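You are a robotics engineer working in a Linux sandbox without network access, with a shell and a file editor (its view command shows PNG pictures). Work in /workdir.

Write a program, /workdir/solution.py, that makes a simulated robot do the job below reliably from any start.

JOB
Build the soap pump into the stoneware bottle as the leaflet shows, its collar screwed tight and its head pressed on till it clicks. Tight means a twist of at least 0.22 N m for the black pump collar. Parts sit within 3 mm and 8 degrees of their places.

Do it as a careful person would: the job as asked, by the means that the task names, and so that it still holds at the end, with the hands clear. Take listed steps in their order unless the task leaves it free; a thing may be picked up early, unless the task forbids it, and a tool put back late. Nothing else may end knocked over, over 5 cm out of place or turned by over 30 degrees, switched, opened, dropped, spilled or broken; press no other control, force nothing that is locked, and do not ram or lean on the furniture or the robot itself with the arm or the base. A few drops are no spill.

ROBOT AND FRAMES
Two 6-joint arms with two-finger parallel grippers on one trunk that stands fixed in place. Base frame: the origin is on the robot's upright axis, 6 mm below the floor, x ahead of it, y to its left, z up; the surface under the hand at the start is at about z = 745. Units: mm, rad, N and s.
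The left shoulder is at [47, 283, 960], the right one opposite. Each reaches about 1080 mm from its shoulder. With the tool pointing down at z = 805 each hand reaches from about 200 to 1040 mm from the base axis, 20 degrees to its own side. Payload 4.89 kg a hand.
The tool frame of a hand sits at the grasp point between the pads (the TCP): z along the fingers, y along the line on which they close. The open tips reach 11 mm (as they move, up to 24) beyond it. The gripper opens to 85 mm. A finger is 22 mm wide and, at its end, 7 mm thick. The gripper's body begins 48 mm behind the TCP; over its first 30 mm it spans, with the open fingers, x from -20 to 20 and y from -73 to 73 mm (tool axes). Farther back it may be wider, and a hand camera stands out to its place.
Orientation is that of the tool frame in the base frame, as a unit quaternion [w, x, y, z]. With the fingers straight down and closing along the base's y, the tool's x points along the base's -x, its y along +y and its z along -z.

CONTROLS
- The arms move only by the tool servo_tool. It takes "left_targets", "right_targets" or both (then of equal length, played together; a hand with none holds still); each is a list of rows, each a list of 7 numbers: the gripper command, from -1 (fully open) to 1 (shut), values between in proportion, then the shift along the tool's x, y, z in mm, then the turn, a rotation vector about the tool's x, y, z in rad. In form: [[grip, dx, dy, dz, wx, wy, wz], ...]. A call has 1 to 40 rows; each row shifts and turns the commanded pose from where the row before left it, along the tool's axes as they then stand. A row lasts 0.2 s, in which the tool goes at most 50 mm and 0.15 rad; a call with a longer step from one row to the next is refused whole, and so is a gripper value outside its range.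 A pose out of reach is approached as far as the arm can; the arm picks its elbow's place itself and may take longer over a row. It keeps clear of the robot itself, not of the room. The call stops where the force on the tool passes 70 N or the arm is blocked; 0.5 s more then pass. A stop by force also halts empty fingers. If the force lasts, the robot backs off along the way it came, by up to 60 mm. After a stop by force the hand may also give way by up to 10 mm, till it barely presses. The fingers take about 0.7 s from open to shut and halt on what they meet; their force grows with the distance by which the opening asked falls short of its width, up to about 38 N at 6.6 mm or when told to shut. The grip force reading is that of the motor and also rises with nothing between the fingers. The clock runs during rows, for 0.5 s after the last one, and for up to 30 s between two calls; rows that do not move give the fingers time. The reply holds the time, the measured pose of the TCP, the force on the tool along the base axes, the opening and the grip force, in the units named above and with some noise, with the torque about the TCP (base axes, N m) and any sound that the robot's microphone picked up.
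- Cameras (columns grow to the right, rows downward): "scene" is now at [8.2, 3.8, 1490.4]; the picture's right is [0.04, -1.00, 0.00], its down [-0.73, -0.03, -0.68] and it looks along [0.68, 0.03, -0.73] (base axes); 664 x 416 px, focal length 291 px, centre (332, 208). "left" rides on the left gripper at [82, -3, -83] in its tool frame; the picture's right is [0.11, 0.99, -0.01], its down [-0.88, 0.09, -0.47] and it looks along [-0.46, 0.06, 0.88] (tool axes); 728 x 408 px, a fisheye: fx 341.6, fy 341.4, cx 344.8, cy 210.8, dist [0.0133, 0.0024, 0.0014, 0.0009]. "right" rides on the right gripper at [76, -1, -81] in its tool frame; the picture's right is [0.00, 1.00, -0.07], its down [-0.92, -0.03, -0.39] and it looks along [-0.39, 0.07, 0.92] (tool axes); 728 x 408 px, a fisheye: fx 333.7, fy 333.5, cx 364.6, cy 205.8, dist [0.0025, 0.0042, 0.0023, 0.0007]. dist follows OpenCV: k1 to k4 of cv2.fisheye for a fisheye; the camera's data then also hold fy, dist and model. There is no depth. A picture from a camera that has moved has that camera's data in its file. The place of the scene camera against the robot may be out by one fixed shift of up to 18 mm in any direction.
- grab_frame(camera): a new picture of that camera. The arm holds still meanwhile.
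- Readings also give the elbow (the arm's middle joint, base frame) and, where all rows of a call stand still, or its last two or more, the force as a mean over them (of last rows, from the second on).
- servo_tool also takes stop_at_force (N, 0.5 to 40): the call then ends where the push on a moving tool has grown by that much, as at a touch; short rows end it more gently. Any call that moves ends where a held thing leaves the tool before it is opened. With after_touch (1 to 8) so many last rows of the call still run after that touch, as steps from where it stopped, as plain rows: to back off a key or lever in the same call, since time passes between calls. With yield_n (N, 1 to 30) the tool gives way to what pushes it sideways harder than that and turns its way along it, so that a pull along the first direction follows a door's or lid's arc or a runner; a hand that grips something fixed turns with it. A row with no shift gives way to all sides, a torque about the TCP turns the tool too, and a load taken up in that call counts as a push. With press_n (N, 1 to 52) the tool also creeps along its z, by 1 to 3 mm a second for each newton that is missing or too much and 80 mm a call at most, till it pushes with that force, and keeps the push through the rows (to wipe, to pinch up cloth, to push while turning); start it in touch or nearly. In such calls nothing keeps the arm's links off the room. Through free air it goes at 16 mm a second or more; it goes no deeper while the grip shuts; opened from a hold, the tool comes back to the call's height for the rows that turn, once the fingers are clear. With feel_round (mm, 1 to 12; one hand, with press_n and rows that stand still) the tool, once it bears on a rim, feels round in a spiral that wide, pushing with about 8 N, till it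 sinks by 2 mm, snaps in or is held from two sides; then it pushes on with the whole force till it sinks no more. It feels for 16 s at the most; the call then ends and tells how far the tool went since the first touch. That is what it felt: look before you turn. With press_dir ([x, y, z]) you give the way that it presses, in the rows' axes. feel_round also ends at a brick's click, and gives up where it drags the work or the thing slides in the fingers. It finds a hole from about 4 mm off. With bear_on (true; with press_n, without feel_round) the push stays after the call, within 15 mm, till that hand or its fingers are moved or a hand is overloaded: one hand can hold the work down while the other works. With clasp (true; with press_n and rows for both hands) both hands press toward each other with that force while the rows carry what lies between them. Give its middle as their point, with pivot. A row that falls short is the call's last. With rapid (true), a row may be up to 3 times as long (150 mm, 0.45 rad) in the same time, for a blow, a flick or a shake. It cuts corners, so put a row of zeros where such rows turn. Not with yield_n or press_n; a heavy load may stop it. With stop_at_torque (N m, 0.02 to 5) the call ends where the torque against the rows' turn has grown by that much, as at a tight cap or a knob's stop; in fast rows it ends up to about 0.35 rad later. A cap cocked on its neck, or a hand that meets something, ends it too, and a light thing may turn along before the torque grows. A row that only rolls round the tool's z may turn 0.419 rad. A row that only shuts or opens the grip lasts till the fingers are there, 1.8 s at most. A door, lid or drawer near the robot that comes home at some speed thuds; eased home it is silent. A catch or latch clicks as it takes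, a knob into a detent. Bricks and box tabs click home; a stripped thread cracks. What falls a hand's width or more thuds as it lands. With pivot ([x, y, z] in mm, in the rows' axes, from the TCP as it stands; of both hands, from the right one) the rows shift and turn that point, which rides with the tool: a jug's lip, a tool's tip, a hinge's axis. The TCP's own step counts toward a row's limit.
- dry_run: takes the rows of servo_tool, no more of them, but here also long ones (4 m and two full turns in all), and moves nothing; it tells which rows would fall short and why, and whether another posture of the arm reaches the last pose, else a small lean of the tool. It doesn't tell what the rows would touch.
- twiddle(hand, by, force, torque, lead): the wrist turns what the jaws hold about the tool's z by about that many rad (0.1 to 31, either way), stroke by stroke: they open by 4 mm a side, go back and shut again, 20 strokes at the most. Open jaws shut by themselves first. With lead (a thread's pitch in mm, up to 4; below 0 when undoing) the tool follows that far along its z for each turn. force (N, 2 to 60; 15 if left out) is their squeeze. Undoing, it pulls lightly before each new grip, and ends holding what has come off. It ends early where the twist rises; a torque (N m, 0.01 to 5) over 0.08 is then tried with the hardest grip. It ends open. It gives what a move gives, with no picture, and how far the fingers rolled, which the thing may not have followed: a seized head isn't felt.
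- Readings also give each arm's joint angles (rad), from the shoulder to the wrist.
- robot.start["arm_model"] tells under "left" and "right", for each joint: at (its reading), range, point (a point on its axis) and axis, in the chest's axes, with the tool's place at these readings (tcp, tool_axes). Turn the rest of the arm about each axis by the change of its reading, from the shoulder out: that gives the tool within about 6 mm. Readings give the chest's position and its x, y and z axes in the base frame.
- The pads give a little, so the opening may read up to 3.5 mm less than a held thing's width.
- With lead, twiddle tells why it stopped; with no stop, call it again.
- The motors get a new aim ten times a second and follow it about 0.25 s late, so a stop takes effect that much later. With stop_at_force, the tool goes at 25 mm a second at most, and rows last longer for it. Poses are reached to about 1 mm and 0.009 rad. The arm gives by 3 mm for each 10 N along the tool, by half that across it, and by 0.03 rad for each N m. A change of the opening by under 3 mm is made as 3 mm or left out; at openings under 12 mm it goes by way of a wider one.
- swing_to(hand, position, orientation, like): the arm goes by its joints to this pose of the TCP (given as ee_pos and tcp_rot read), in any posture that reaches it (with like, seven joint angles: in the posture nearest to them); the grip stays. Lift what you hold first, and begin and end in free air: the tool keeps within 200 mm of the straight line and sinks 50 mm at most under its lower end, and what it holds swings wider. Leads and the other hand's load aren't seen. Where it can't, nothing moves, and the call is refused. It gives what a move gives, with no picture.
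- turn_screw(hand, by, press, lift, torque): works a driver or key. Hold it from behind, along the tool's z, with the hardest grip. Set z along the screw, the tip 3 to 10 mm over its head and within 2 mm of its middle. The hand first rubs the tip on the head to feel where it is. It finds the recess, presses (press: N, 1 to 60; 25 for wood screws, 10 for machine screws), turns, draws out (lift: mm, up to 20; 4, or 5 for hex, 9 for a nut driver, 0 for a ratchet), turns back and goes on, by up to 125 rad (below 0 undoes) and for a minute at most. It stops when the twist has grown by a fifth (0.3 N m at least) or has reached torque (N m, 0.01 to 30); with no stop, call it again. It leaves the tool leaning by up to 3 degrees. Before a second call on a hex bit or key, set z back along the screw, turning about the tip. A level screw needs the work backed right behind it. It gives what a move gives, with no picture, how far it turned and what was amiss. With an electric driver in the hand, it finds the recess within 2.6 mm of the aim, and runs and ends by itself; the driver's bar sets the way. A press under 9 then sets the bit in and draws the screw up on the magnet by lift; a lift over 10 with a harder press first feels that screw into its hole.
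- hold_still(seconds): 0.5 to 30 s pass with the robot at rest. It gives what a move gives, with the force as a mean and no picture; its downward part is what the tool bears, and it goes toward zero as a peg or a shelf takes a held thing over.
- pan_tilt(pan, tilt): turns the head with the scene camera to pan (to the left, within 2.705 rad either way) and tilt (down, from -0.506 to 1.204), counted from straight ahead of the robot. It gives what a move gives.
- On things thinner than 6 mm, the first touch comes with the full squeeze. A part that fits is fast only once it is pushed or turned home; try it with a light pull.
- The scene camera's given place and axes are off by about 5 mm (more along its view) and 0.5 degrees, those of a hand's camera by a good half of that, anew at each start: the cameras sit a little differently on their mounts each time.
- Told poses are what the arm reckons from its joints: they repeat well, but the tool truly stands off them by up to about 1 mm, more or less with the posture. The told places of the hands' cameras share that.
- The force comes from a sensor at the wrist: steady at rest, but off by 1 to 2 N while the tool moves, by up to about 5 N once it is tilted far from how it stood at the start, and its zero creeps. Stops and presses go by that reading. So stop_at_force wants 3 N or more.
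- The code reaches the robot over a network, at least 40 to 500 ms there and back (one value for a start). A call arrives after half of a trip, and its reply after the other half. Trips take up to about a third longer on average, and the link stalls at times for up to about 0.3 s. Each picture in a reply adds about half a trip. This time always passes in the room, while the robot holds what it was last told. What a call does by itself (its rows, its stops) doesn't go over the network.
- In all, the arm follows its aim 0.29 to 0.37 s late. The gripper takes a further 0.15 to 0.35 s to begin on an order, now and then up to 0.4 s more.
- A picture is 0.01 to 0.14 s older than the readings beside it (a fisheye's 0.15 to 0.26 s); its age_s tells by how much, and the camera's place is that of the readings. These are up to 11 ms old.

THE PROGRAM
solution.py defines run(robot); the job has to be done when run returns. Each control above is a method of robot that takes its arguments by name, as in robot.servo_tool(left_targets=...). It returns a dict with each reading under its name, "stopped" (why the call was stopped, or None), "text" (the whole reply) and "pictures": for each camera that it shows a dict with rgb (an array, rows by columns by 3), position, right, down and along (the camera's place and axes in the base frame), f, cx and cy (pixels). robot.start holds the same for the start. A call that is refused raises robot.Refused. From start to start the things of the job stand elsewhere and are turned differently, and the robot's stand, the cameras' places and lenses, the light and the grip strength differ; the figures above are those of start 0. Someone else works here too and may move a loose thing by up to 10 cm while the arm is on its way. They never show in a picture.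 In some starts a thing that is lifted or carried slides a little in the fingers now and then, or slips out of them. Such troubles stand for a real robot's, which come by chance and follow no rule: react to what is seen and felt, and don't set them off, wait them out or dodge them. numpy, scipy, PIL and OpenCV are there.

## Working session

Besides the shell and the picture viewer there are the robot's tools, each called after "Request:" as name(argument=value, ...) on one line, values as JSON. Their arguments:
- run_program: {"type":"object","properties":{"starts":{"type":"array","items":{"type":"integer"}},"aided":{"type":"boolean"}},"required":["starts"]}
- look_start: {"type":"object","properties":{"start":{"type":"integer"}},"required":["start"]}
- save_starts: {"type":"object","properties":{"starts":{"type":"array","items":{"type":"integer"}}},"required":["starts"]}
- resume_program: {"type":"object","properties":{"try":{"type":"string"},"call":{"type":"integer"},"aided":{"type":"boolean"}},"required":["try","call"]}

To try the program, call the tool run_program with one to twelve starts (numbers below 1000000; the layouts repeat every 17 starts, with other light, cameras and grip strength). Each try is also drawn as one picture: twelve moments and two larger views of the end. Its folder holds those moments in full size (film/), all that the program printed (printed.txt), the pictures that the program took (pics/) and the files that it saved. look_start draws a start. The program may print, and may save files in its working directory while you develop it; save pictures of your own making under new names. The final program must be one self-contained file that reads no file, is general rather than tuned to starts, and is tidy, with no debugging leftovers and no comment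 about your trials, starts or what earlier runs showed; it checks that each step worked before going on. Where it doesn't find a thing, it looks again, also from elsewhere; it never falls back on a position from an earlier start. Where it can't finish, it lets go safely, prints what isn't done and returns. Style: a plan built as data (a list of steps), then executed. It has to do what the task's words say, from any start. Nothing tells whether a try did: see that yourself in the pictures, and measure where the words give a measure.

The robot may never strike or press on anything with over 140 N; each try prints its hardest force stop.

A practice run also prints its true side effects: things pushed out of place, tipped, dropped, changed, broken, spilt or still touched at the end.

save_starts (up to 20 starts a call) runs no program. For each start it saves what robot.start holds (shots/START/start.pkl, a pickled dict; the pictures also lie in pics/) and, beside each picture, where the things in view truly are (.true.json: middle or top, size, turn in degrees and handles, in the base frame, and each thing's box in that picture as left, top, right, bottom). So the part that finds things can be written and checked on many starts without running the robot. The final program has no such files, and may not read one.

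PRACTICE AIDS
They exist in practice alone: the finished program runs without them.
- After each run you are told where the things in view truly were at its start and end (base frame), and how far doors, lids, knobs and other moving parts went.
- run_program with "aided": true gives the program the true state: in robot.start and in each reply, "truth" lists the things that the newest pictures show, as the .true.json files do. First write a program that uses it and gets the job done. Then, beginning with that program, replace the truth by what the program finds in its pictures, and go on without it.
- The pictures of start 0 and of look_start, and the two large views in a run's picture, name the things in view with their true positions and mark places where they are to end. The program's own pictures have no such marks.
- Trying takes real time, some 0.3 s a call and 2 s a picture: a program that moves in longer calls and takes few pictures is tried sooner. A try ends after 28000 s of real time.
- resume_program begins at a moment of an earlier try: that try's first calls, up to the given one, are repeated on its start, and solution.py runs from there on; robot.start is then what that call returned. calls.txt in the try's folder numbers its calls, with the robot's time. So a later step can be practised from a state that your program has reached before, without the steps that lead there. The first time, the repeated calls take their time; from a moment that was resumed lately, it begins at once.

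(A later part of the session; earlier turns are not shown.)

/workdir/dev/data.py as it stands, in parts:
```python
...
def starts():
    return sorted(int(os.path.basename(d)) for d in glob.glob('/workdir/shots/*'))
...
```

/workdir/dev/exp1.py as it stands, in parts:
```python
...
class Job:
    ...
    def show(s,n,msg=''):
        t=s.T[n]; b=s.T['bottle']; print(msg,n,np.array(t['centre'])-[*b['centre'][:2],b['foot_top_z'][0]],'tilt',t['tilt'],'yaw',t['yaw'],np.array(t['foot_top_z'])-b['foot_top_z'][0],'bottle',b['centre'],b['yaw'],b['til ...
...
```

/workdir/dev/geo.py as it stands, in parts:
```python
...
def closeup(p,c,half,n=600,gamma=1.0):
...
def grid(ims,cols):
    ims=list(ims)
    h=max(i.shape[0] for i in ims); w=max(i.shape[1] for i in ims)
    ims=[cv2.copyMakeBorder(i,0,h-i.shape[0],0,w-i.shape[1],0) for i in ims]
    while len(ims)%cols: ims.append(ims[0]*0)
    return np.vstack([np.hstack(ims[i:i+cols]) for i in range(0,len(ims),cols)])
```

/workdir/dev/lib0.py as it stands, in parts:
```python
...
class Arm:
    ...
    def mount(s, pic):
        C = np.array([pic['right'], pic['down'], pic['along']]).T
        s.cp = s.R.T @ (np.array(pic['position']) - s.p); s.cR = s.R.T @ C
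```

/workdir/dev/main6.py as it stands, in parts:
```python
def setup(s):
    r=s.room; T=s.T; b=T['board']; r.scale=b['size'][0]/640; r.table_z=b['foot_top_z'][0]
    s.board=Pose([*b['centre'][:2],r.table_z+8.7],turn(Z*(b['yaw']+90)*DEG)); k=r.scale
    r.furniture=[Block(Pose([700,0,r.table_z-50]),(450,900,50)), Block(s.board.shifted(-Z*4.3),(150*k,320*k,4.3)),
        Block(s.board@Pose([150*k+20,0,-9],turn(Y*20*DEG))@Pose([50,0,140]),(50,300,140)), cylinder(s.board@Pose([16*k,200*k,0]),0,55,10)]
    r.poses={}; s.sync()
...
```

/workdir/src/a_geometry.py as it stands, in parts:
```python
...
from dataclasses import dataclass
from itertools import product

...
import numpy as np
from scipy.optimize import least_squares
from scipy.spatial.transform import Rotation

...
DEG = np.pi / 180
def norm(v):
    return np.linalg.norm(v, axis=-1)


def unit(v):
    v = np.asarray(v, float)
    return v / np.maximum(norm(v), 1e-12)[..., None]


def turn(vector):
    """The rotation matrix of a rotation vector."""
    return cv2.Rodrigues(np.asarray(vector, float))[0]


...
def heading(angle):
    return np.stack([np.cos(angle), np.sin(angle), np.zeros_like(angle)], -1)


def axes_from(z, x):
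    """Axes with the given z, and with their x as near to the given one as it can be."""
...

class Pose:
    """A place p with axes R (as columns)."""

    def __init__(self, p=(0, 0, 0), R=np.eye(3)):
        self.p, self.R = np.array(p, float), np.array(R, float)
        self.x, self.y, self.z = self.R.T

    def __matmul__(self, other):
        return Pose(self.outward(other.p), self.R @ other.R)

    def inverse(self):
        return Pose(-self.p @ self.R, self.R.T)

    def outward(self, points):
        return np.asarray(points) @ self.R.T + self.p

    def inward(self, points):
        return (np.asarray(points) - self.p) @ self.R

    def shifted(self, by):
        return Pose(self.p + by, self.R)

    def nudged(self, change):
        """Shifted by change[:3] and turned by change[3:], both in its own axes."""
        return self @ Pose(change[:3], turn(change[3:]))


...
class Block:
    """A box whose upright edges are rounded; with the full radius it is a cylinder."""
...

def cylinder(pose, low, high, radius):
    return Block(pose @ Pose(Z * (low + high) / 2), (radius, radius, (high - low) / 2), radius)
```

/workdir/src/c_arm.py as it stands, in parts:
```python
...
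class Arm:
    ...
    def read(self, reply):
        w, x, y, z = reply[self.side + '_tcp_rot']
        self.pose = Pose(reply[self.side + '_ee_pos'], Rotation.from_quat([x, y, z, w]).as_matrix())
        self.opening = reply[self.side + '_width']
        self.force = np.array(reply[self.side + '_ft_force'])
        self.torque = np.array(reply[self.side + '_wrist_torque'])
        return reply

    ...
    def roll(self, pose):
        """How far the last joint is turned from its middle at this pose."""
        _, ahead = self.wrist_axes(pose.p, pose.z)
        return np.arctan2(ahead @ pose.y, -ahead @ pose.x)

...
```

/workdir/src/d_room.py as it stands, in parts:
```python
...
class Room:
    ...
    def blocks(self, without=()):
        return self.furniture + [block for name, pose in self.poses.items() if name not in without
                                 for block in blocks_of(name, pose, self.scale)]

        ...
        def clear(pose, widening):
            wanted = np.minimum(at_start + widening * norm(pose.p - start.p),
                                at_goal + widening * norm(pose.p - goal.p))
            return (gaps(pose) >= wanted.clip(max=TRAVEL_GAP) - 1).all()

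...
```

View /workdir/dev/m.png

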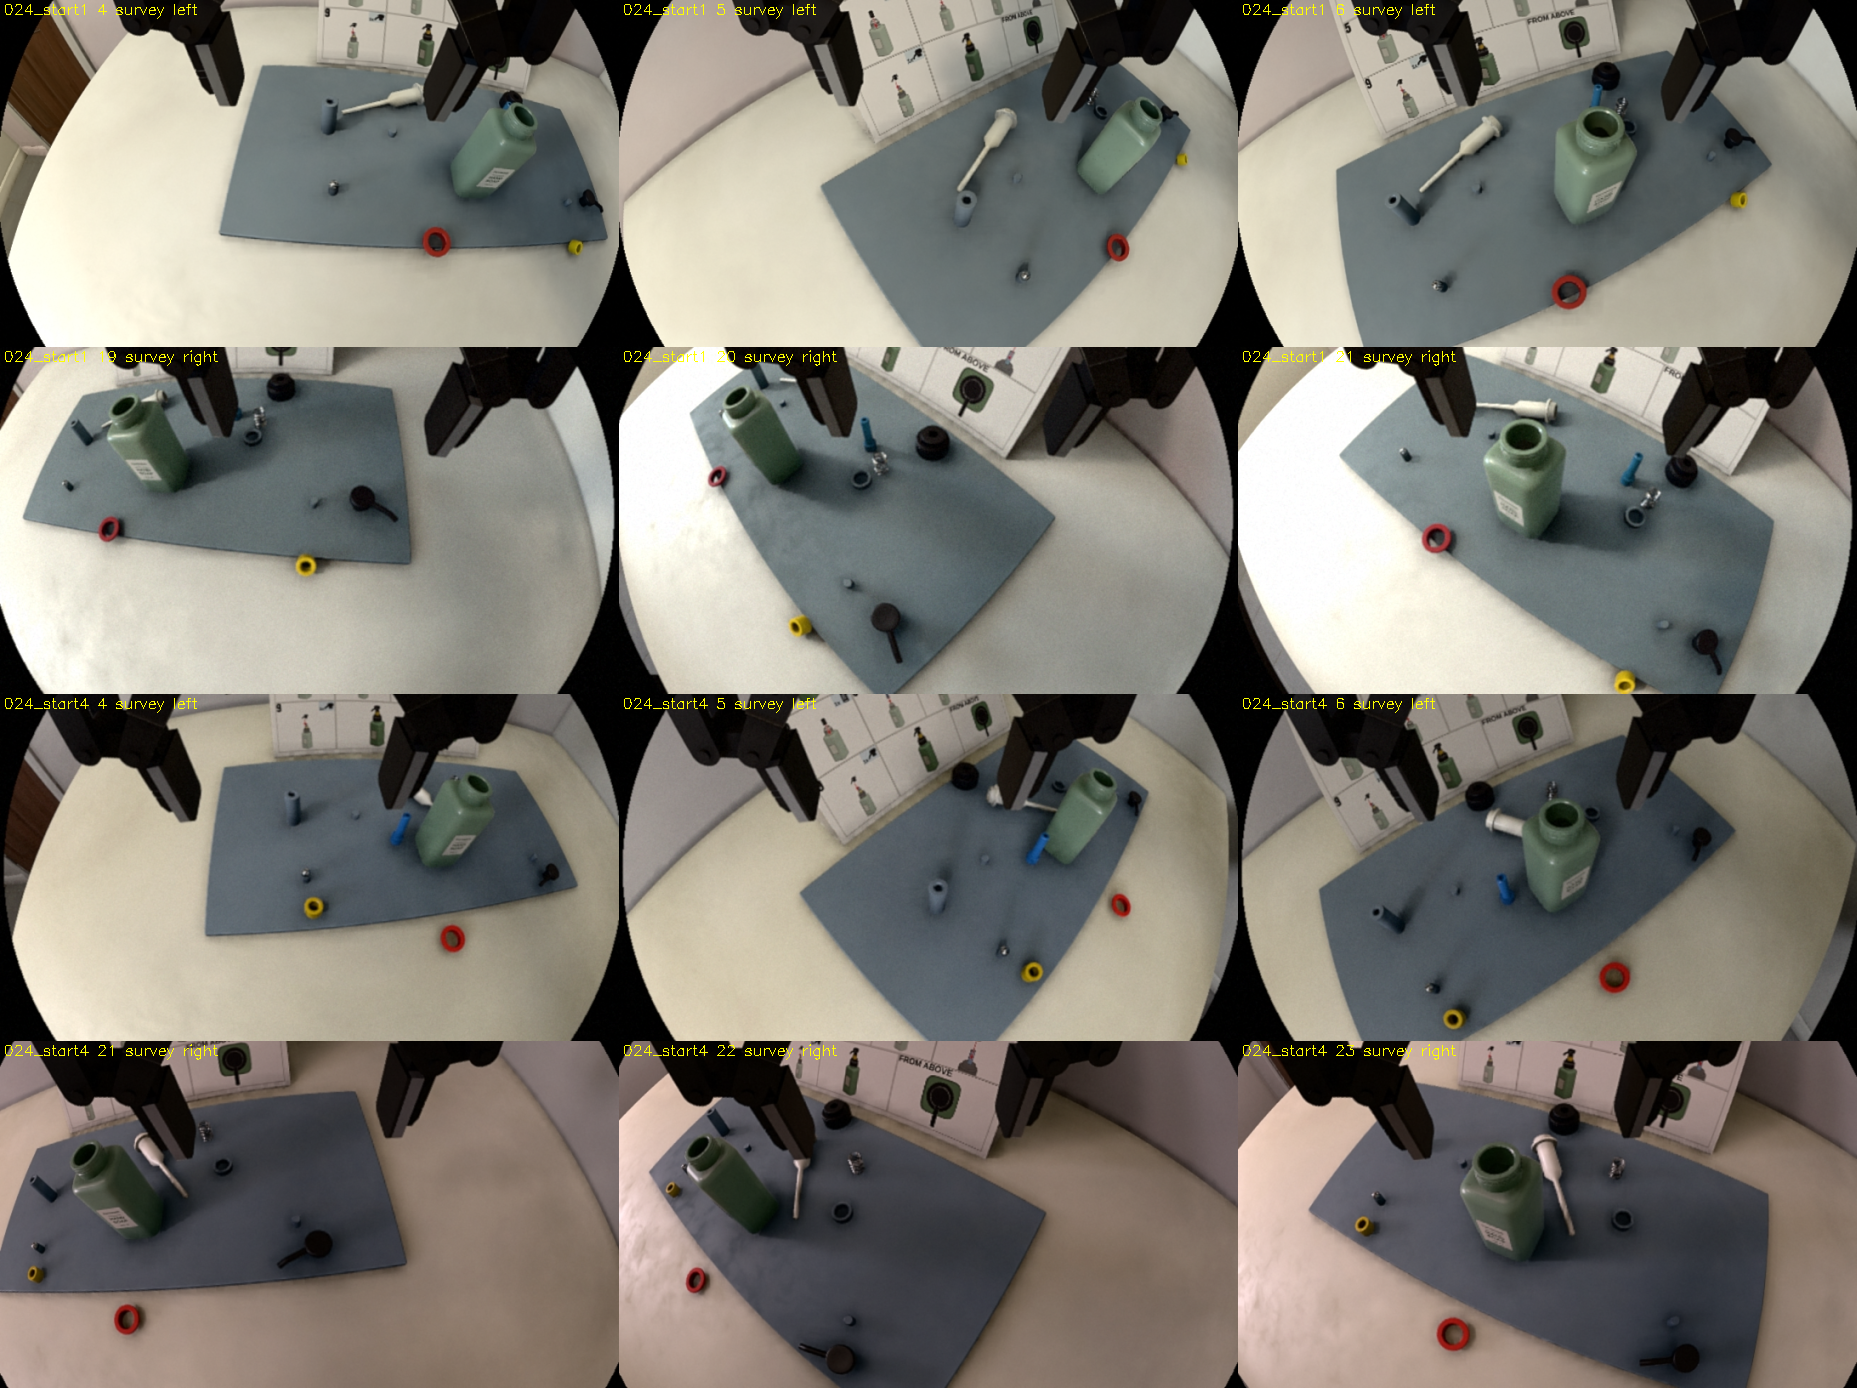

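```bash
cd /workdir/dev && cat > t2.py <<'EOF'
import pickle,cv2,numpy as np
from geo import *
ims=[]
for s in (1,4):
    log=pickle.load(open(f'../runs/024_start{s}/log.pkl','rb'))
    for e in [e for e in log if e['tag']=='fingers' and e['side']==('left' if s==1 else 'right')]+[e for e in log if e['tag']=='pre collar'][:1]:
        im=e['pic']['rgb'][::-1,::-1,::-1][0:190,240:500]
        im=(255*(im/255.)**0.5).astype(np.uint8)
        ims.append(cv2.resize(im,None,fx=3.4,fy=3.4,interpolation=cv2.INTER_CUBIC))
        print({k:v for k,v in e['pic'].items() if k!='rgb'})
cv2.imwrite('m.png',grid(ims,2))
EOF
python t2.py
```

```text
{'position': array([ 434.9,  264.6, 1166.9]), 'right': array([-0.0261,  0.9997, -0.0025]), 'down': array([0.9069, 0.0247, 0.4206]), 'along': array([ 0.4204,  0.0087, -0.9072]), 'f': 328.1, 'cx': 360.8, 'cy': 196.8, 'fy': 327.9, 'dist': array([ 0.002 , -0.0019,  0.0022,  0.0008]), 'model': 'fisheye', 'age_s': 0.176}
{'position': array([665. , -11.8, 897.9]), 'right': array([-0.0054,  1.    ,  0.0011]), 'down': array([0.9369, 0.0047, 0.3496]), 'along': array([ 0.3496,  0.0029, -0.9369]), 'f': 338.4, 'cx': 374.1, 'cy': 211.8, 'fy': 338.1, 'dist': array([-0.0055, -0.0151,  0.0018, -0.0002]), 'model': 'fisheye', 'age_s': 0.207}
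{'position': array([ 437.1, -379.8, 1165.1]), 'right': array([0.3569, 0.9341, 0.0077]), 'down': array([ 0.8582, -0.3311,  0.3922]), 'along': array([ 0.3689, -0.1334, -0.9199]), 'f': 350.7, 'cx': 366.5, 'cy': 197.4, 'fy': 350.5, 'dist': array([0.0105, 0.0045, 0.0024, 0.0006]), 'model': 'fisheye', 'age_s': 0.217}
{'position': array([688.5,   2.2, 913.2]), 'right': array([-0.4863,  0.8733, -0.0293]), 'down': array([0.7866, 0.4522, 0.4205]), 'along': array([ 0.3804,  0.1814, -0.9069]), 'f': 320.2, 'cx': 358.7, 'cy': 202.9, 'fy': 320.0, 'dist': array([-0.0014,  0.0029,  0.006 ,  0.0001]), 'model': 'fisheye', 'age_s': 0.166}
```

View /workdir/dev/m.png

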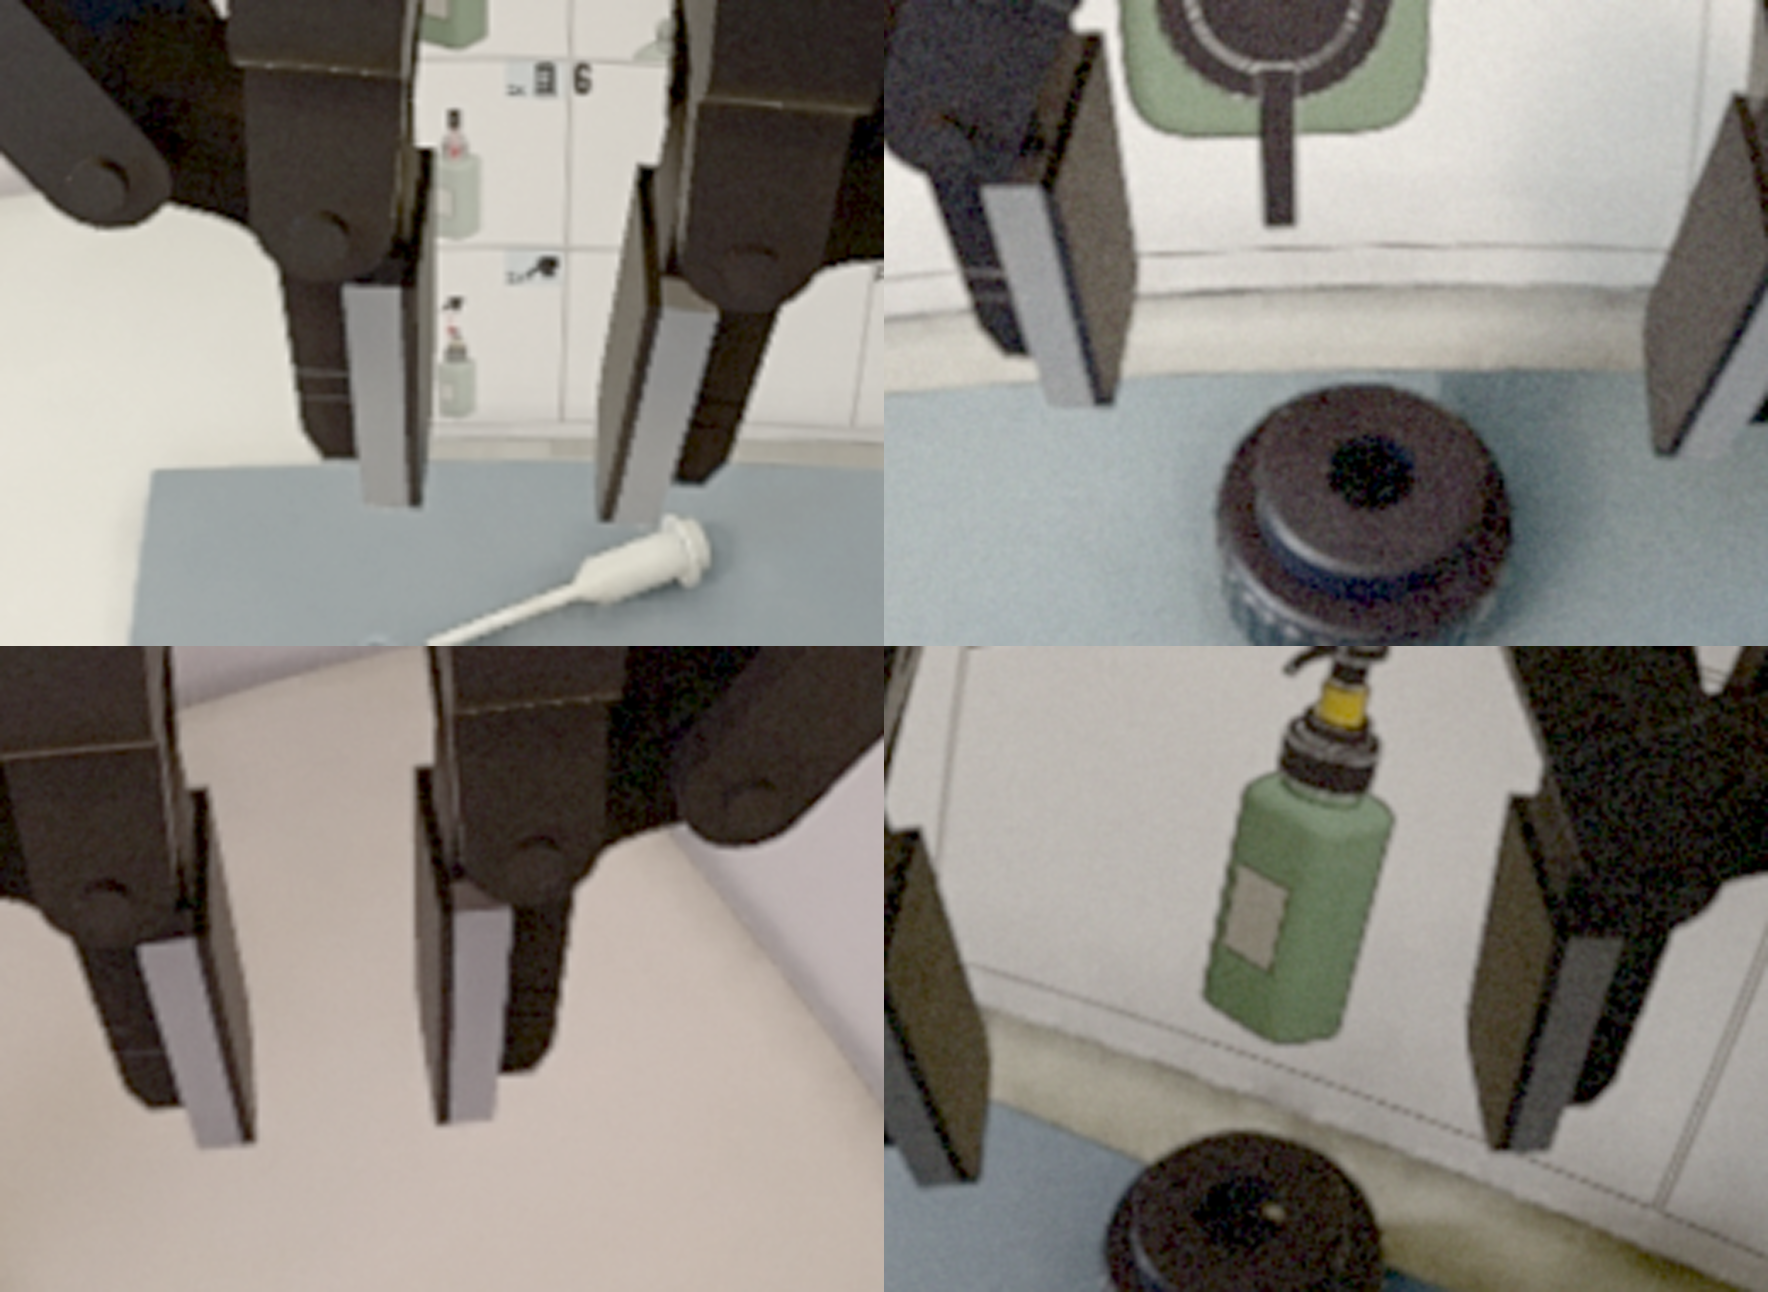

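```bash
cd /workdir/dev && cat > t3.py <<'EOF'
import pickle,cv2,numpy as np
from geo import *
ims=[]
def add(run,tag,side,n,half,k=0,dz=0):
    log=pickle.load(open(f'../runs/{run}/log.pkl','rb')); T={}; c=0
    for e in log:
        for t in e['truth']: T[t['name'].split()[-1]]=t
        if e['tag']==tag and side in (None,e['side']):
            if c==k: ims.append(closeup(e['pic'],np.array(T[n]['centre'])+[0,0,dz],half,460,0.6)); return
            c+=1
    print('none',run,tag)
add('023_start5','over head','left','head',42)
add('023_start5','at head','right','head',42)
add('023_start5','rel collar','left','collar',42)
add('019_start5','over spring','left','spring',30,0,-8)
add('019_start5','at spring','right','spring',24)
add('019_start5','over spring','right','spring',30,0,-8)
add('019_start5','over piston','right','piston',50,0,-18)
add('019_start5','at piston','left','piston',36)
add('024_start1','side bottle','left','bottle',45,0,45)
add('024_start1','pre chamber',None,'chamber',75)
add('019_start5','at ball','left','ball',20)
add('015_start5','over seal','left','seal',36,0,-10)
cv2.imwrite('m.png',grid(ims,4))
EOF
python t3.py
```

```text
(no output)
```

View /workdir/dev/m.png

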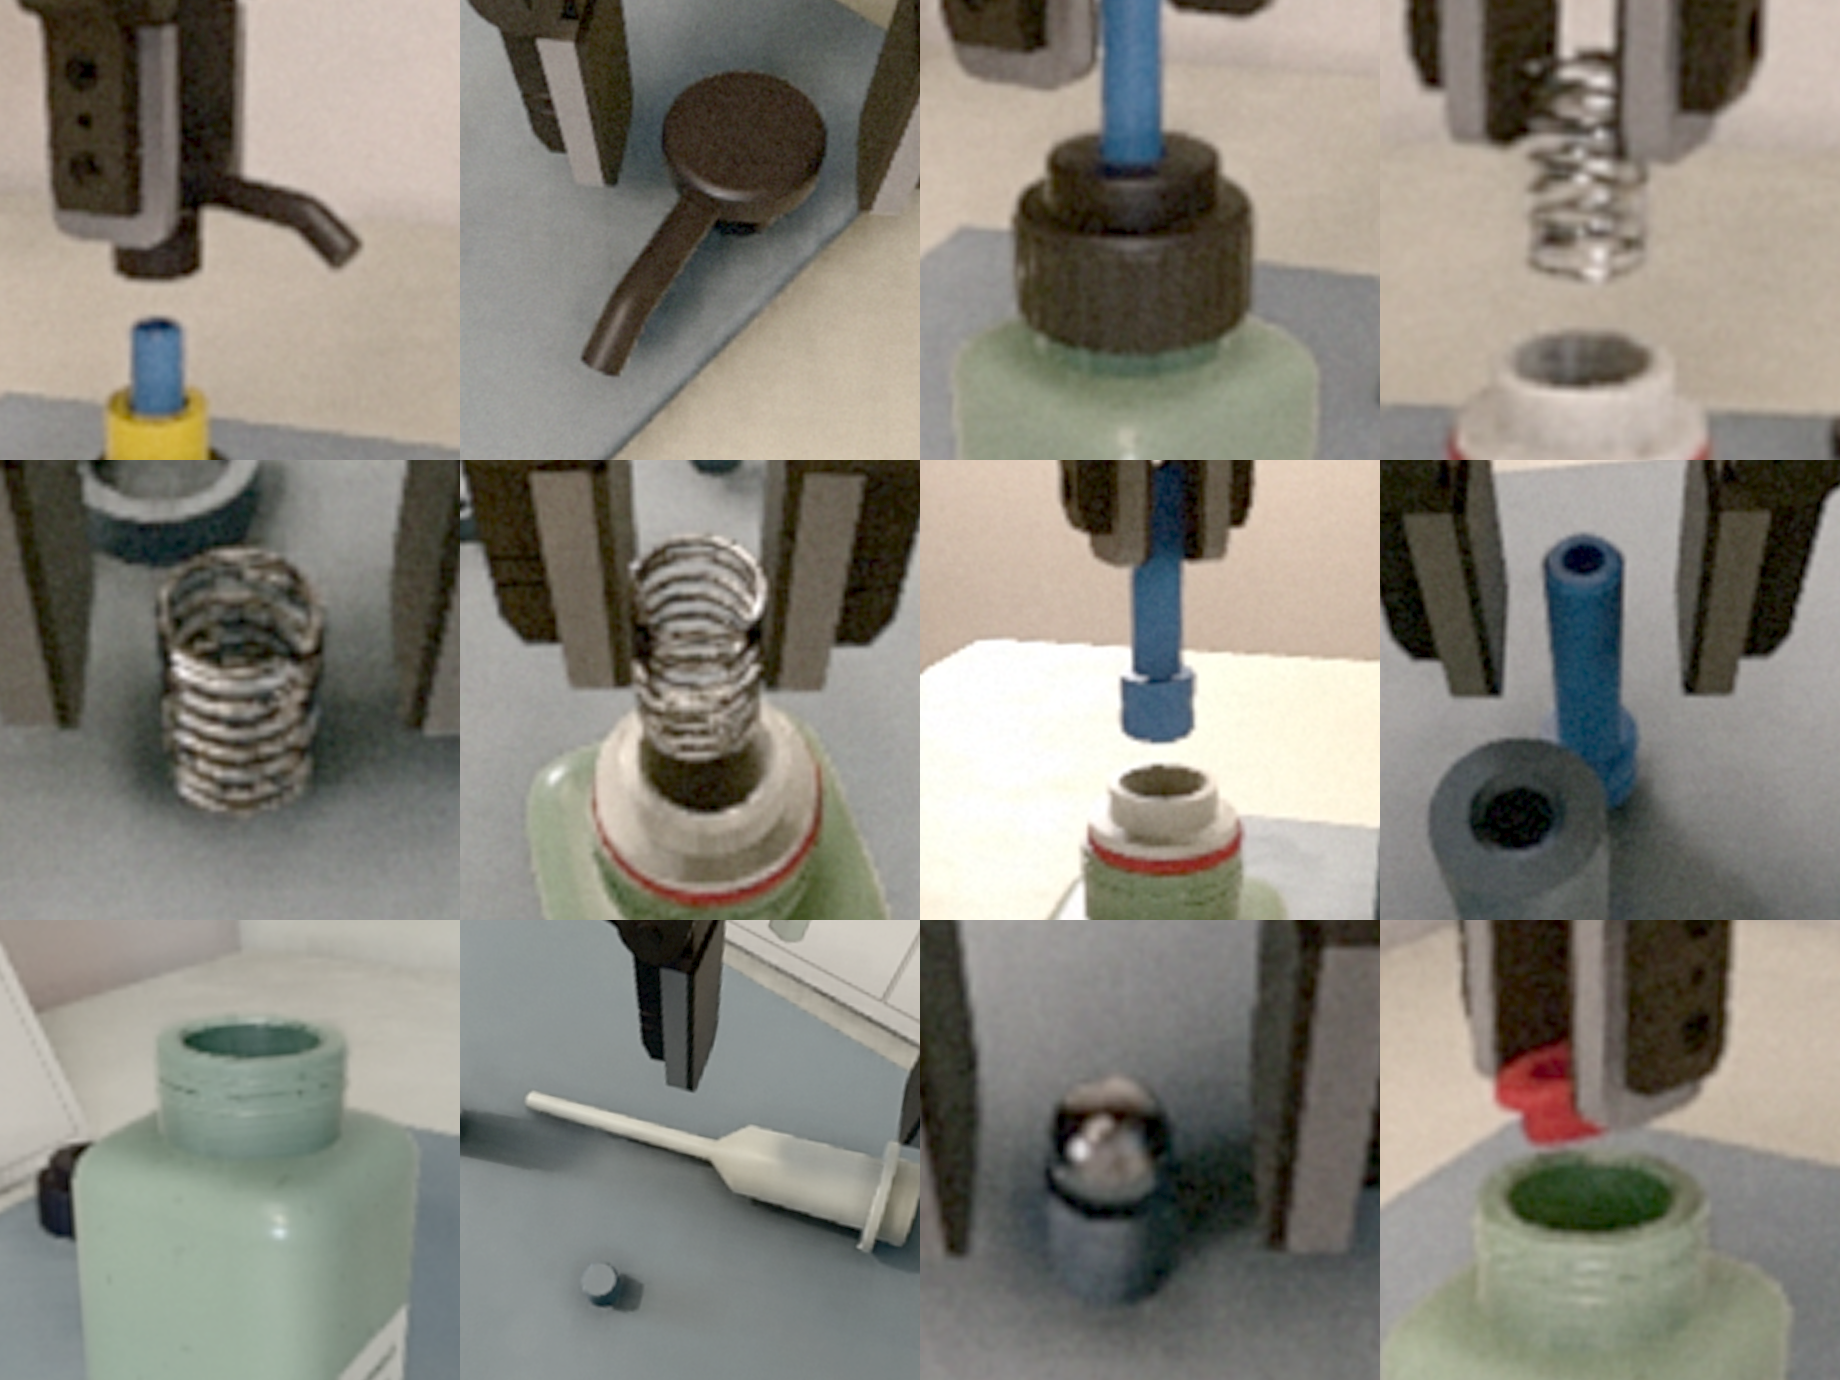

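```bash
cd /workdir && mkdir -p old && cp src/* old/ && cat > src/b_shapes.py <<'EOF'
# ---------------------------------------------------------------- shapes

class Mesh:
    """A surface of quads. Each loft is a closed run of rings: up the outside, down the inside."""

    def __init__(self, *lofts):
        self.lofts = lofts
        edges, faces = [], []
        for a in lofts:
            b, d = np.roll(a, -1, 1), np.roll(a, -1, 0)
            c = np.roll(b, -1, 0)
            normal, middle = unit(np.cross(c - a, d - b).round(6)), (a + b + c + d) / 4
            faces += [np.stack(corners, 2).reshape(-1, 3, 3) for corners in ((a, b, c), (a, c, d))]
            for end, axis in ((b, 0), (d, 1)):
                beside = np.roll(normal, 1, axis)
                convex = (dot(middle - (a + end) / 2, beside) < -1e-6) & (norm(normal) > 0.5)
                edges.append(np.stack([a, end, normal, beside], 2)[convex & (norm(end - a) > 1e-6)])
        self.starts, self.ends, self.left, self.right = np.vstack(edges).transpose(1, 0, 2)
        self.sharp = dot(self.left, self.right) < np.cos(50 * DEG)
        faces = np.vstack(faces)
        self.faces = faces[norm(np.cross(faces[:, 1] - faces[:, 0], faces[:, 2] - faces[:, 0])) > 1e-6]
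        self.middle = (self.starts.min(0) + self.starts.max(0)) / 2
        self.radius = norm(self.starts - self.middle).max()

    def edges_from(self, eye, spacing):
        """Points spread over the edges that face the eye: where they are, the way of their edge,
        the way out of the body, and whether they lie on its outline."""
        facing = [dot(eye - self.starts, side) > 0 for side in (self.left, self.right)]
        outline = facing[0] != facing[1]
        chosen = np.flatnonzero(outline | facing[0] & self.sharp)
        lengths = norm(unit(self.starts[chosen] - eye) - unit(self.ends[chosen] - eye))
        marks = np.cumsum([0, *lengths])
        place = np.interp(np.arange(spacing / 2, marks[-1], spacing), marks, np.arange(len(marks)))
        i = chosen[place.astype(int)]
        along = self.ends[i] - self.starts[i]
        return self.starts[i] + along * (place % 1)[:, None], unit(along), self.left[i] + self.right[i], outline[i]

    def hides(self, eye, points, slack=1.5):
        """Which points lie behind the body, by more than the slack, as seen from the eye."""
        rays, hidden = points - eye, np.zeros(len(points), bool)
        near = norm(np.cross(unit(rays), self.middle - eye)) < self.radius
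        if near.any():
            corners = (self.faces - eye).astype(np.float32)
            duals = np.cross(np.roll(corners, -1, 1), np.roll(corners, -2, 1))
            volumes = dot(duals[:, 0], corners[:, 0])
            duals = duals[volumes < -1] / volumes[volumes < -1, None, None]
            rays = (rays - slack * unit(rays))[near].T.astype(np.float32)
            a, b, c = (duals[:, k] @ rays for k in range(3))
            hidden[near] = ((a >= 0) & (b >= 0) & (c >= 0) & (a + b + c > 1)).any(0)
        return hidden


def circle(count):
    return heading((np.arange(count) + 0.5) * 2 * np.pi / count)


def turned_loft(profile, count=32):
    """Rings of (height, radius), or squares of (height, half width, radius of the corners)."""
    ring = circle(count)
    return np.array([ring * p[-1] + np.sign(ring) * (p[1] - p[-1]) + Z * p[0] for p in profile])


def box_loft(low, high):
    cube = np.sign(turned_loft(((-1, 0), (-1, 1), (1, 1), (1, 0)), 4))
    return np.add(low, (cube + 1) / 2 * np.subtract(high, low))


def tube_loft(path, radius):
    path = np.array(path, float)
    rings = [p + radius * circle(12) @ axes_from(way, Y).T for p, way in zip(path, np.gradient(path, axis=0))]
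    return np.array([0 * rings[0] + path[0], *rings, 0 * rings[0] + path[-1]])


# A part's frame sits in the middle of its foot, with z up its axis as it is built in, and x
# toward its label or nozzle. The board's sits in the middle of its top, with x toward the leaflet.
# Sizes are nominal: their common scale is measured on the board.

BOARD_HALF, BOARD_THICKNESS = np.array([150.0, 320.0]), 9.0
PEGS = ((16, 200, 8, 56), (-100, 187, 6, 13))      # x, y, radius, height
NOZZLE, NOZZLE_RADIUS = ((14, 0, 19), (36, 0, 17), (46, 0, 10)), 3.3
LABEL = ((29, -17, 30), (29.2, 17, 75))
PROFILES = {      # up the outside, then down the inside
    'bottle': (((0, 27, 7), (2, 29, 9), (106, 29, 9), (112, 27, 11), (117, 20, 17), (118, 18), (136, 18.5), (138, 17.5)),
               ((138, 14), (110, 14), (110, 0), (0, 0))),
    'seal': (((0, 13.2), (7, 13.2), (7, 18), (10, 18)), ((10, 11.2), (0, 11.2))),
    'chamber': (((0, 3.3), (72, 3.3), (82, 10.8), (124, 10.8), (124, 17), (127, 17), (127, 12), (135, 12)),
                ((135, 9), (95, 9), (95, 0), (0, 0))),
    'ball': (tuple((5.5 - 5.5 * np.cos(a), 5.5 * np.sin(a)) for a in np.linspace(0, np.pi, 15)), ()),
    'spring': (((0, 8.2), (28, 8.2)), ((28, 0), (0, 0))),
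    'piston': (((0, 8.3), (12, 8.3), (12, 5.4), (58, 5.4)), ((58, 2.6), (12, 2.6), (12, 0), (0, 0))),
    'collar': (((0, 22.5), (21, 22.5), (21, 16), (30, 16)), ((30, 6.2), (26, 6.2), (20, 19.5), (0, 19.5))),
    'sleeve': (((0, 10.5), (16, 10.5)), ((16, 6.2), (0, 6.2))),
    'head': (((0, 8.5), (14, 8.5), (14, 15), (24, 15)), ((24, 0), (14, 0), (14, 5.6), (0, 5.6))),
}


class Shape:
    """A part's form at its true size: as a mesh to see it, as blocks and points to keep clear."""

    def __init__(self, name, scale):
        outside, inside = ([np.array(p, float) * scale for p in run] for run in PROFILES[name])
        lofts = [turned_loft(outside + inside)]
        self.height = outside[-1][0]
        self.blocks = [Block(Pose(Z * (a[0] + b[0]) / 2), (wide[1], wide[1], (b[0] - a[0]) / 2), wide[-1])
                       for a, b in zip(outside, outside[1:]) if b[0] > a[0]
                       for wide in [a if a[1] > b[1] else b]]
        if name == 'ball':
            self.blocks = [cylinder(Pose(), 0, self.height, self.height / 2)]
        if name == 'head':
            lofts.append(tube_loft(NOZZLE, NOZZLE_RADIUS) * scale)
            self.blocks.append(box(Pose(), lofts[1].min((0, 1)), lofts[1].max((0, 1))))
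        if name == 'bottle':
            lofts.append(box_loft(*LABEL) * scale)
        rings = turned_loft(outside, 16)
        runs = [np.linspace(a, b, int((b - a)[0, 2] / 10) + 2) for a, b in zip(rings, rings[1:])]
        self.points = np.unique(np.vstack([run.reshape(-1, 3) for run in runs + lofts[1:]]), axis=0)
        self.mesh = Mesh(*lofts)


EOF
python - <<'EOF'
import re
p='/workdir/src/a_geometry.py'; s=open(p).read()
s=s.replace('''def unit(v):''','''def dot(a, b):
    return (a * b).sum(-1)


def unit(v):''')
s=s.replace('''def cylinder(pose''','''def box(pose, low, high):
    return Block(pose @ Pose(np.add(low, high) / 2), np.subtract(high, low) / 2)


def cylinder(pose''')
s=s.replace('''class Pose:''','''def lattice(*axes):
    """All points with these coordinates, as a list."""
    return np.stack(np.meshgrid(*axes, indexing='ij'), -1).reshape(-1, len(axes)).astype(float)


def span(reach, step):
    count = int(reach / step)
    return np.arange(-count, count + 1) * step


class Pose:''')
open(p,'w').write(s)
EOF
cat > src/e_sight.py <<'EOF'
# ---------------------------------------------------------------- pictures, and fitting shapes to them

def blur(image, sigma):
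    return cv2.GaussianBlur(image, (0, 0), sigma)


def sample(image, pixels):
    """The image's values at these (column, row) places; zero outside of it."""
    flat = np.asarray(pixels, np.float32).reshape(1, -1, 2)
    values = [cv2.remap(image, flat[:, i:i + 32000], None, cv2.INTER_LINEAR)[0]
              for i in range(0, flat.shape[1], 32000)]
    return np.concatenate(values or [[]]).reshape(np.shape(pixels)[:-1] + image.shape[2:])


def ramp(value, low, high):
    return np.clip((value - low) / (high - low), 0, 1)


@dataclass(eq=False)
class Body:
    """A mesh at a place. A fit may shift and turn it (base axes) and resize it by about its give."""
    mesh: Mesh
    pose: Pose
    give: tuple = (0,) * 7
    tint: str = None
    size: float = 1.0

    @property
    def middle(self):
        return self.pose.outward(self.mesh.middle * self.size)

    def hides(self, eye, points):
        return self.mesh.hides(self.pose.inward(eye) / self.size, self.pose.inward(points) / self.size)

    def nudge(self, change):
        middle, rotation = self.middle, turn(change[3:6])
        self.pose = Pose(middle + change[:3] + rotation @ (self.pose.p - middle), rotation @ self.pose.R)
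        self.size *= 1 + change[6]


class Camera:
    """Where a camera sits on what carries it, and the colour in which it shows the board."""
    give = (4, 4, 4, 0.3 * DEG, 0.3 * DEG, 0.3 * DEG, 0)

    def __init__(self, carrier, picture):
        axes = np.column_stack([picture[k] for k in ('right', 'down', 'along')])
        self.mount = carrier.inverse() @ Pose(picture['position'], Rotation.from_matrix(axes).as_matrix())
        self.grey = np.ones(3, np.float32)

    def nudge(self, change):
        self.mount = self.mount.nudged(change[:6])


class View:
    """A picture, with the place that it was taken from and the bodies that may block it."""
    give = (0.5, 0.5, 0.5, 0, 0, 0, 0)

    def __init__(self, picture, camera, carrier, blockers=()):
        self.camera, self.carrier, self.blockers = camera, carrier, list(blockers)
        self.focal = np.array([picture['f'], picture.get('fy', picture['f'])])
        self.centre = np.array([picture['cx'], picture['cy']])
        self.bulge = [*picture['dist'][::-1], 1] if picture.get('model') == 'fisheye' else None
        self.rgb = blur(np.asarray(picture['rgb'], np.float32), 0.7)
        self.tints = {}

    @property
    def pose(self):
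        return self.carrier @ self.camera.mount

    def nudge(self, change):
        self.carrier = self.carrier.shifted(change[:3])

    def project(self, points):
        v = self.pose.inward(points)
        if self.bulge is None:
            return self.centre + self.focal * v[..., :2] / v[..., 2:].clip(1)
        off = norm(v[..., :2]).clip(1e-9)
        angle = np.arctan2(off, v[..., 2])
        return self.centre + self.focal * v[..., :2] * (angle * np.polyval(self.bulge, angle.clip(0, 1.3) ** 2) / off)[..., None]

    def frames(self, pixels):
        inside = (pixels > 3) & (pixels < np.array(self.rgb.shape[1::-1]) - 4)
        return inside.all(-1) & (norm((pixels - self.centre) / self.focal) < (1.0 if self.bulge else 9))

    def shows(self, points, bodies=()):
        """Which points are in the picture and not hidden by the hands or these bodies."""
        seen, eye = self.frames(self.project(points)), self.pose.p
        for body in [*self.blockers, *bodies]:
            seen[seen] = ~body.hides(eye, points[seen])
        return seen

    def pixel_size(self, point):
        return norm(point - self.pose.p) / self.focal[0]

    @cached_property
    def grain(self):
        """For each pixel, its edge's direction (as cosine and sine of twice the angle) times its clarity."""
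        gx, gy = (cv2.Sobel(self.rgb, -1, *way, scale=1 / 8) for way in ((1, 0), (0, 1)))
        xx, xy, yy = (blur((a * b).mean(2), 0.8) for a, b in ((gx, gx), (gx, gy), (gy, gy)))
        return np.dstack([xx - yy, 2 * xy]) / (xx + yy + faint_slope(self.rgb) ** 2)[..., None]

    def tint(self, name):
        """For each pixel, from 0 to 1, how much it looks like a thing of this tint."""
        if name not in self.tints:
            self.tints[name] = TINTS[name](self).astype(np.float32)
        return self.tints[name]


def faint_slope(rgb):
    """The change of colour per pixel that only just counts as an edge."""
    return 1.5 + 0.025 * rgb.mean(-1)


class Trace:
    """Points on the edges of a body that a view should show."""

    def __init__(self, view, body, others=(), spacing=2.0):
        eye = body.pose.inward(view.pose.p) / body.size
        points, along, out, outline = body.mesh.edges_from(eye, spacing / view.focal[0])
        along, out = along @ body.pose.R.T, out @ body.pose.R.T
        places = body.pose.outward(points * body.size)
        own = ~body.hides(view.pose.p, places)
        seen = own.copy()
        seen[own] = view.shows(places[own], [b for b in others if b is not body])
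        self.view, self.body, self.share = view, body, seen.sum() / max(1, own.sum())
        self.points, self.outline, places = points[seen], outline[seen], places[seen]
        self.pixels = view.project(places)
        self.tangents = unit(view.project(places + 0.1 * along[seen]) - self.pixels)
        normals = self.tangents[:, ::-1] * (1, -1)
        self.normals = normals * np.sign(dot(normals, view.project(places + 0.1 * out[seen]) - self.pixels))[:, None]

    def places(self):
        return self.body.pose.outward(self.points * self.body.size)

    def score_map(self, reach):
        """How well the picture agrees, summed over the points, for each shift in whole pixels."""
        def windows(image, pixels):
            pad = [(reach + 8,) * 2] * 2 + [(0, 0)] * (image.ndim - 2)
            u, v = np.rint(pixels).astype(int).T + 8
            return sliding_window_view(np.pad(image, pad), (2 * reach + 1,) * 2, (0, 1))[v, u]

        nx, ny = self.normals.T.astype(np.float32)
        scores = np.einsum('nkij,kn->ij', windows(self.view.grain, self.pixels), np.array([nx * nx - ny * ny, 2 * nx * ny]))
        if self.body.tint:
            pixels, normals = self.pixels[self.outline], self.normals[self.outline]
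            inner, outer = (windows(self.view.tint(self.body.tint), pixels + k * normals).sum(0) for k in (-2, 2))
            scores = (scores + inner - outer) / 2
        return scores

    def edges(self, spread):
        """For each point: how many pixels outward the picture's edge lies, and how sure that is."""
        pixels = self.view.project(self.places())
        steps = span(2.5 * spread + 2, 0.5)
        line = pixels[:, None] + steps[:, None] * self.normals[:, None]
        colours = sum(sample(self.view.rgb, line + k * self.tangents[:, None]) for k in (-1, 0, 1)) / 3
        slope = norm(np.gradient(colours, 0.5, axis=1)) / np.sqrt(3)
        before, here, after = slope[:, :-2], slope[:, 1:-1], slope[:, 2:]
        offsets = steps[1:-1] + 0.25 * (after - before) / (2 * here - before - after).clip(1e-6)
        weights = (here > before) * (here >= after) * here ** 2 / (here ** 2 + (2 * faint_slope(colours[:, 1:-1])) ** 2)
        weights *= here / slope.max(1, keepdims=True).clip(1e-6)
        if self.body.tint:
            inner, outer = (sample(self.view.tint(self.body.tint), line[:, 1:-1] + k * self.normals[:, None]) for k in (-2, 2))
            weights *= np.where(self.outline[:, None], (0.15 + inner - 0.6 * outer).clip(0.05, 1), 0.6)
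        weights *= np.exp(-0.5 * (offsets.clip(-99, 99) / spread) ** 2)
        total = weights.sum(1)
        return dot(weights, offsets) / total.clip(1e-9), total / (total + 0.15)


def match(body, views, shifts, others=()):
    """For each shift of the body, from about 0 to 1, how well the views show it there."""
    total, count = np.zeros(len(shifts)), 0.0
    for view in views:
        spacing = max(1.5, body.mesh.radius / view.pixel_size(body.middle) / 20)
        trace = Trace(view, body, others, spacing)
        if trace.share > 0.15:
            moves = view.project(body.middle + shifts) - view.project(body.middle)
            reach = min(int(abs(moves).max()) + 2, 60)
            total += sample(trace.score_map(reach), moves + reach) * trace.share / len(trace.points)
            count += trace.share
    return total / max(count, 0.4)


def fit(sightings, others=(), spreads=(3, 2, 1.3, 0.9), loose=()):
    """Move the bodies till their edges lie on those in the pictures. The sightings are pairs of a
    view and a body; loose views and cameras move too. Returns how well each body is borne out."""
    sightings = list(sightings)
    things = list(dict.fromkeys([body for _, body in sightings] + list(loose)))
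    slot = {thing: slice(7 * i, 7 * i + 7) for i, thing in enumerate(things)}
    give = np.concatenate([thing.give for thing in things])
    moved = np.zeros(len(give))
    for spread in spreads:
        traces = [Trace(view, body, [*others, *(b for v, b in sightings if v is view)],
                        max(1.5, body.mesh.radius / view.pixel_size(body.middle) / 40)) for view, body in sightings]
        traces = [trace for trace in traces if len(trace.points)]
        for _ in range(3):
            stiffness, pull = np.eye(len(give)), -moved
            support = {body: [] for _, body in sightings}
            for trace in traces:
                view, body, places = trace.view, trace.body, trace.places()
                offsets, weights = trace.edges(spread)
                support[body] += list(weights)
                way = np.stack([dot(view.project(places + a / 2) - view.project(places - a / 2), trace.normals)
                                for a in (X, Y, Z)], 1)
                rows = np.zeros((len(places), len(give)))
                rows[:, slot[body]] = np.c_[way, np.cross(places - body.middle, way), dot(places - body.pose.p, way)]
                if view in slot:
                    rows[:, slot[view]][:, :3] = -way
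                if view.camera in slot:
                    eye = view.pose
                    rows[:, slot[view.camera]][:, :6] = -np.c_[way @ eye.R, np.cross(places - eye.p, way) @ eye.R]
                rows *= give
                stiffness = stiffness + (rows.T * weights) @ rows
                pull = pull + (rows.T * weights) @ offsets
            step = np.linalg.solve(stiffness, pull)
            moved += step
            for thing in things:
                thing.nudge((step * give)[slot[thing]])
    return {body: np.sum(weights) / max(len(weights), 25) for body, weights in support.items()}


EOF
python - <<'EOF'
p='/workdir/src/a_geometry.py'; s=open(p).read()
s=s.replace("from itertools","from functools import cached_property, lru_cache\nfrom itertools").replace("from scipy.optimize import least_squares\n","from numpy.lib.stride_tricks import sliding_window_view\n")
open(p,'w').write(s)
EOF
cat > dev/core.py <<'EOF'
import os
os.environ['OMP_NUM_THREADS']='1'; os.environ['OPENBLAS_NUM_THREADS']='1'
import glob,pickle,sys,time,re
for f in sorted(glob.glob('/workdir/src/*.py')): exec(compile(open(f).read(),f,'exec'))
cv2.setNumThreads(1)
np.set_printoptions(precision=2,suppress=True,linewidth=200)
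from geo import grid
def load(run):
    log=pickle.load(open(f'/workdir/runs/{run}/log.pkl','rb')); T={}
    for e in log:
        e['seen']=[t['name'].split()[-1] for t in e.get('truth',[])]
        for t in e.get('truth',[]): T[t['name'].split()[-1]]=t
        e['T']=dict(T)
    return log
def overlay(view,bodies,c=None,half=None,n=400,gamma=0.6,label='',others=(),img=None):
    c=bodies[0].middle if c is None else c; half=half or bodies[0].mesh.radius*1.25
    uv=view.project(c); k=n/(2*half/view.pixel_size(c))
    M=np.array([[-k,0,n/2+k*uv[0]],[0,-k,n/2+k*uv[1]]])
    src=view.rgb if img is None else np.dstack([img*255]*3)
    im=cv2.warpAffine((255*(src.clip(0,255)/255.)**gamma).astype(np.uint8)[...,::-1].copy(),M,(n,n),flags=cv2.INTER_CUBIC)
    for b in bodies:
        t=Trace(view,b,[*bodies,*others],max(1,7/k))
        for p,o in zip(t.pixels,t.outline):
            q=M@[*p,1]; cv2.circle(im,(int(round(q[0])),int(round(q[1]))),1,(0,255,0) if o else (255,0,255),-1)
    cv2.putText(im,label,(3,14),0,.45,(0,255,255)); return im
def save(ims,cols,name='m'): cv2.imwrite(f'/workdir/dev/{name}.png',grid(ims,cols))
EOF
cat > dev/t4.py <<'EOF'
from core import *
# colour statistics
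for run in sorted(glob.glob('/workdir/runs/024_*/log.pkl')):
    log=load(run.split('/')[-2])
    if len(log)<5: continue
    for side in ('left','right'):
        es=[e for e in log if e['side']==side and e['tag']=='survey']; e=es[2]
        v=View(e['pic'],Camera(Pose(),e['pic']),Pose()); T=e['T']; b=T['board']
        B=Pose([*b['centre'][:2],b['foot_top_z'][0]+8.7],turn(Z*(b['yaw']+90)*DEG))
        def col(P):
            uv=v.project(P); return np.median(sample(v.rgb,uv[v.frames(uv)]),0)
        out=f"{run.split('/')[-2]} {side[0]} board {col(B.outward(lattice(span(130,20),span(300,20),[0]))).round()} table {col(B.outward(lattice([-170,-190],span(300,20),[-9]))).round()}"
        for n,o in dict(bottle=[0,0,30],piston=[0,0,0],chamber=[0,0,0],collar=[0,0,0]).items(): out+=f" {n} {col(np.array([T[n]['centre']])+o).round()}"
        print(out)
EOF
cd dev && python t4.py
```

```text
024_start1 l board [ 91. 101. 100.] table [172. 167. 151.] bottle [ 97. 116.  96.] piston [ 43.  84. 110.] chamber [195. 190. 169.] collar [ 3.  4. 10.]
024_start1 r board [104. 115. 113.] table [252. 250. 233.] bottle [43. 58. 36.] piston [17. 66. 85.] chamber [238. 235. 214.] collar [22. 18. 16.]
024_start11 l board [94. 95. 96.] table [173. 159. 144.] bottle [117. 134. 118.] piston [ 29.  64. 102.] chamber [100. 113.  94.] collar [18. 13.  8.]
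024_start11 r board [88. 94. 99.] table [214. 202. 195.] bottle [51. 64. 44.] piston [ 73.  96. 127.] chamber [125. 116. 106.] collar [21. 16. 12.]
024_start2 l board [57. 59. 58.] table [89. 83. 71.] bottle [38. 45. 29.] piston [ 3. 16. 32.] chamber [3. 5. 0.] collar [2. 0. 1.]
024_start2 r board [120. 127. 133.] table [236. 228. 212.] bottle [45. 60. 30.] piston [60. 51. 42.] chamber [236. 222. 214.] collar [18.  9.  7.]
024_start4 l board [65. 73. 74.] table [138. 131. 116.] bottle [80. 96. 81.] piston [ 14.  61. 108.] chamber [67. 82. 64.] collar [8. 5. 5.]
024_start4 r board [66. 67. 72.] table [195. 170. 158.] bottle [35. 44. 27.] piston [119. 118. 107.] chamber [191. 171. 167.] collar [13.  9.  7.]
024_start6 l board [103. 102. 107.] table [170. 145. 147.] bottle [112. 122. 100.] piston [ 26.  73. 119.] chamber [130. 139. 113.] collar [13.  8. 10.]
024_start6 r board [76. 81. 84.] table [188. 176. 174.] bottle [34. 50. 24.] piston [ 86. 101. 122.] chamber [90. 90. 91.] collar [10.  6.  6.]
```

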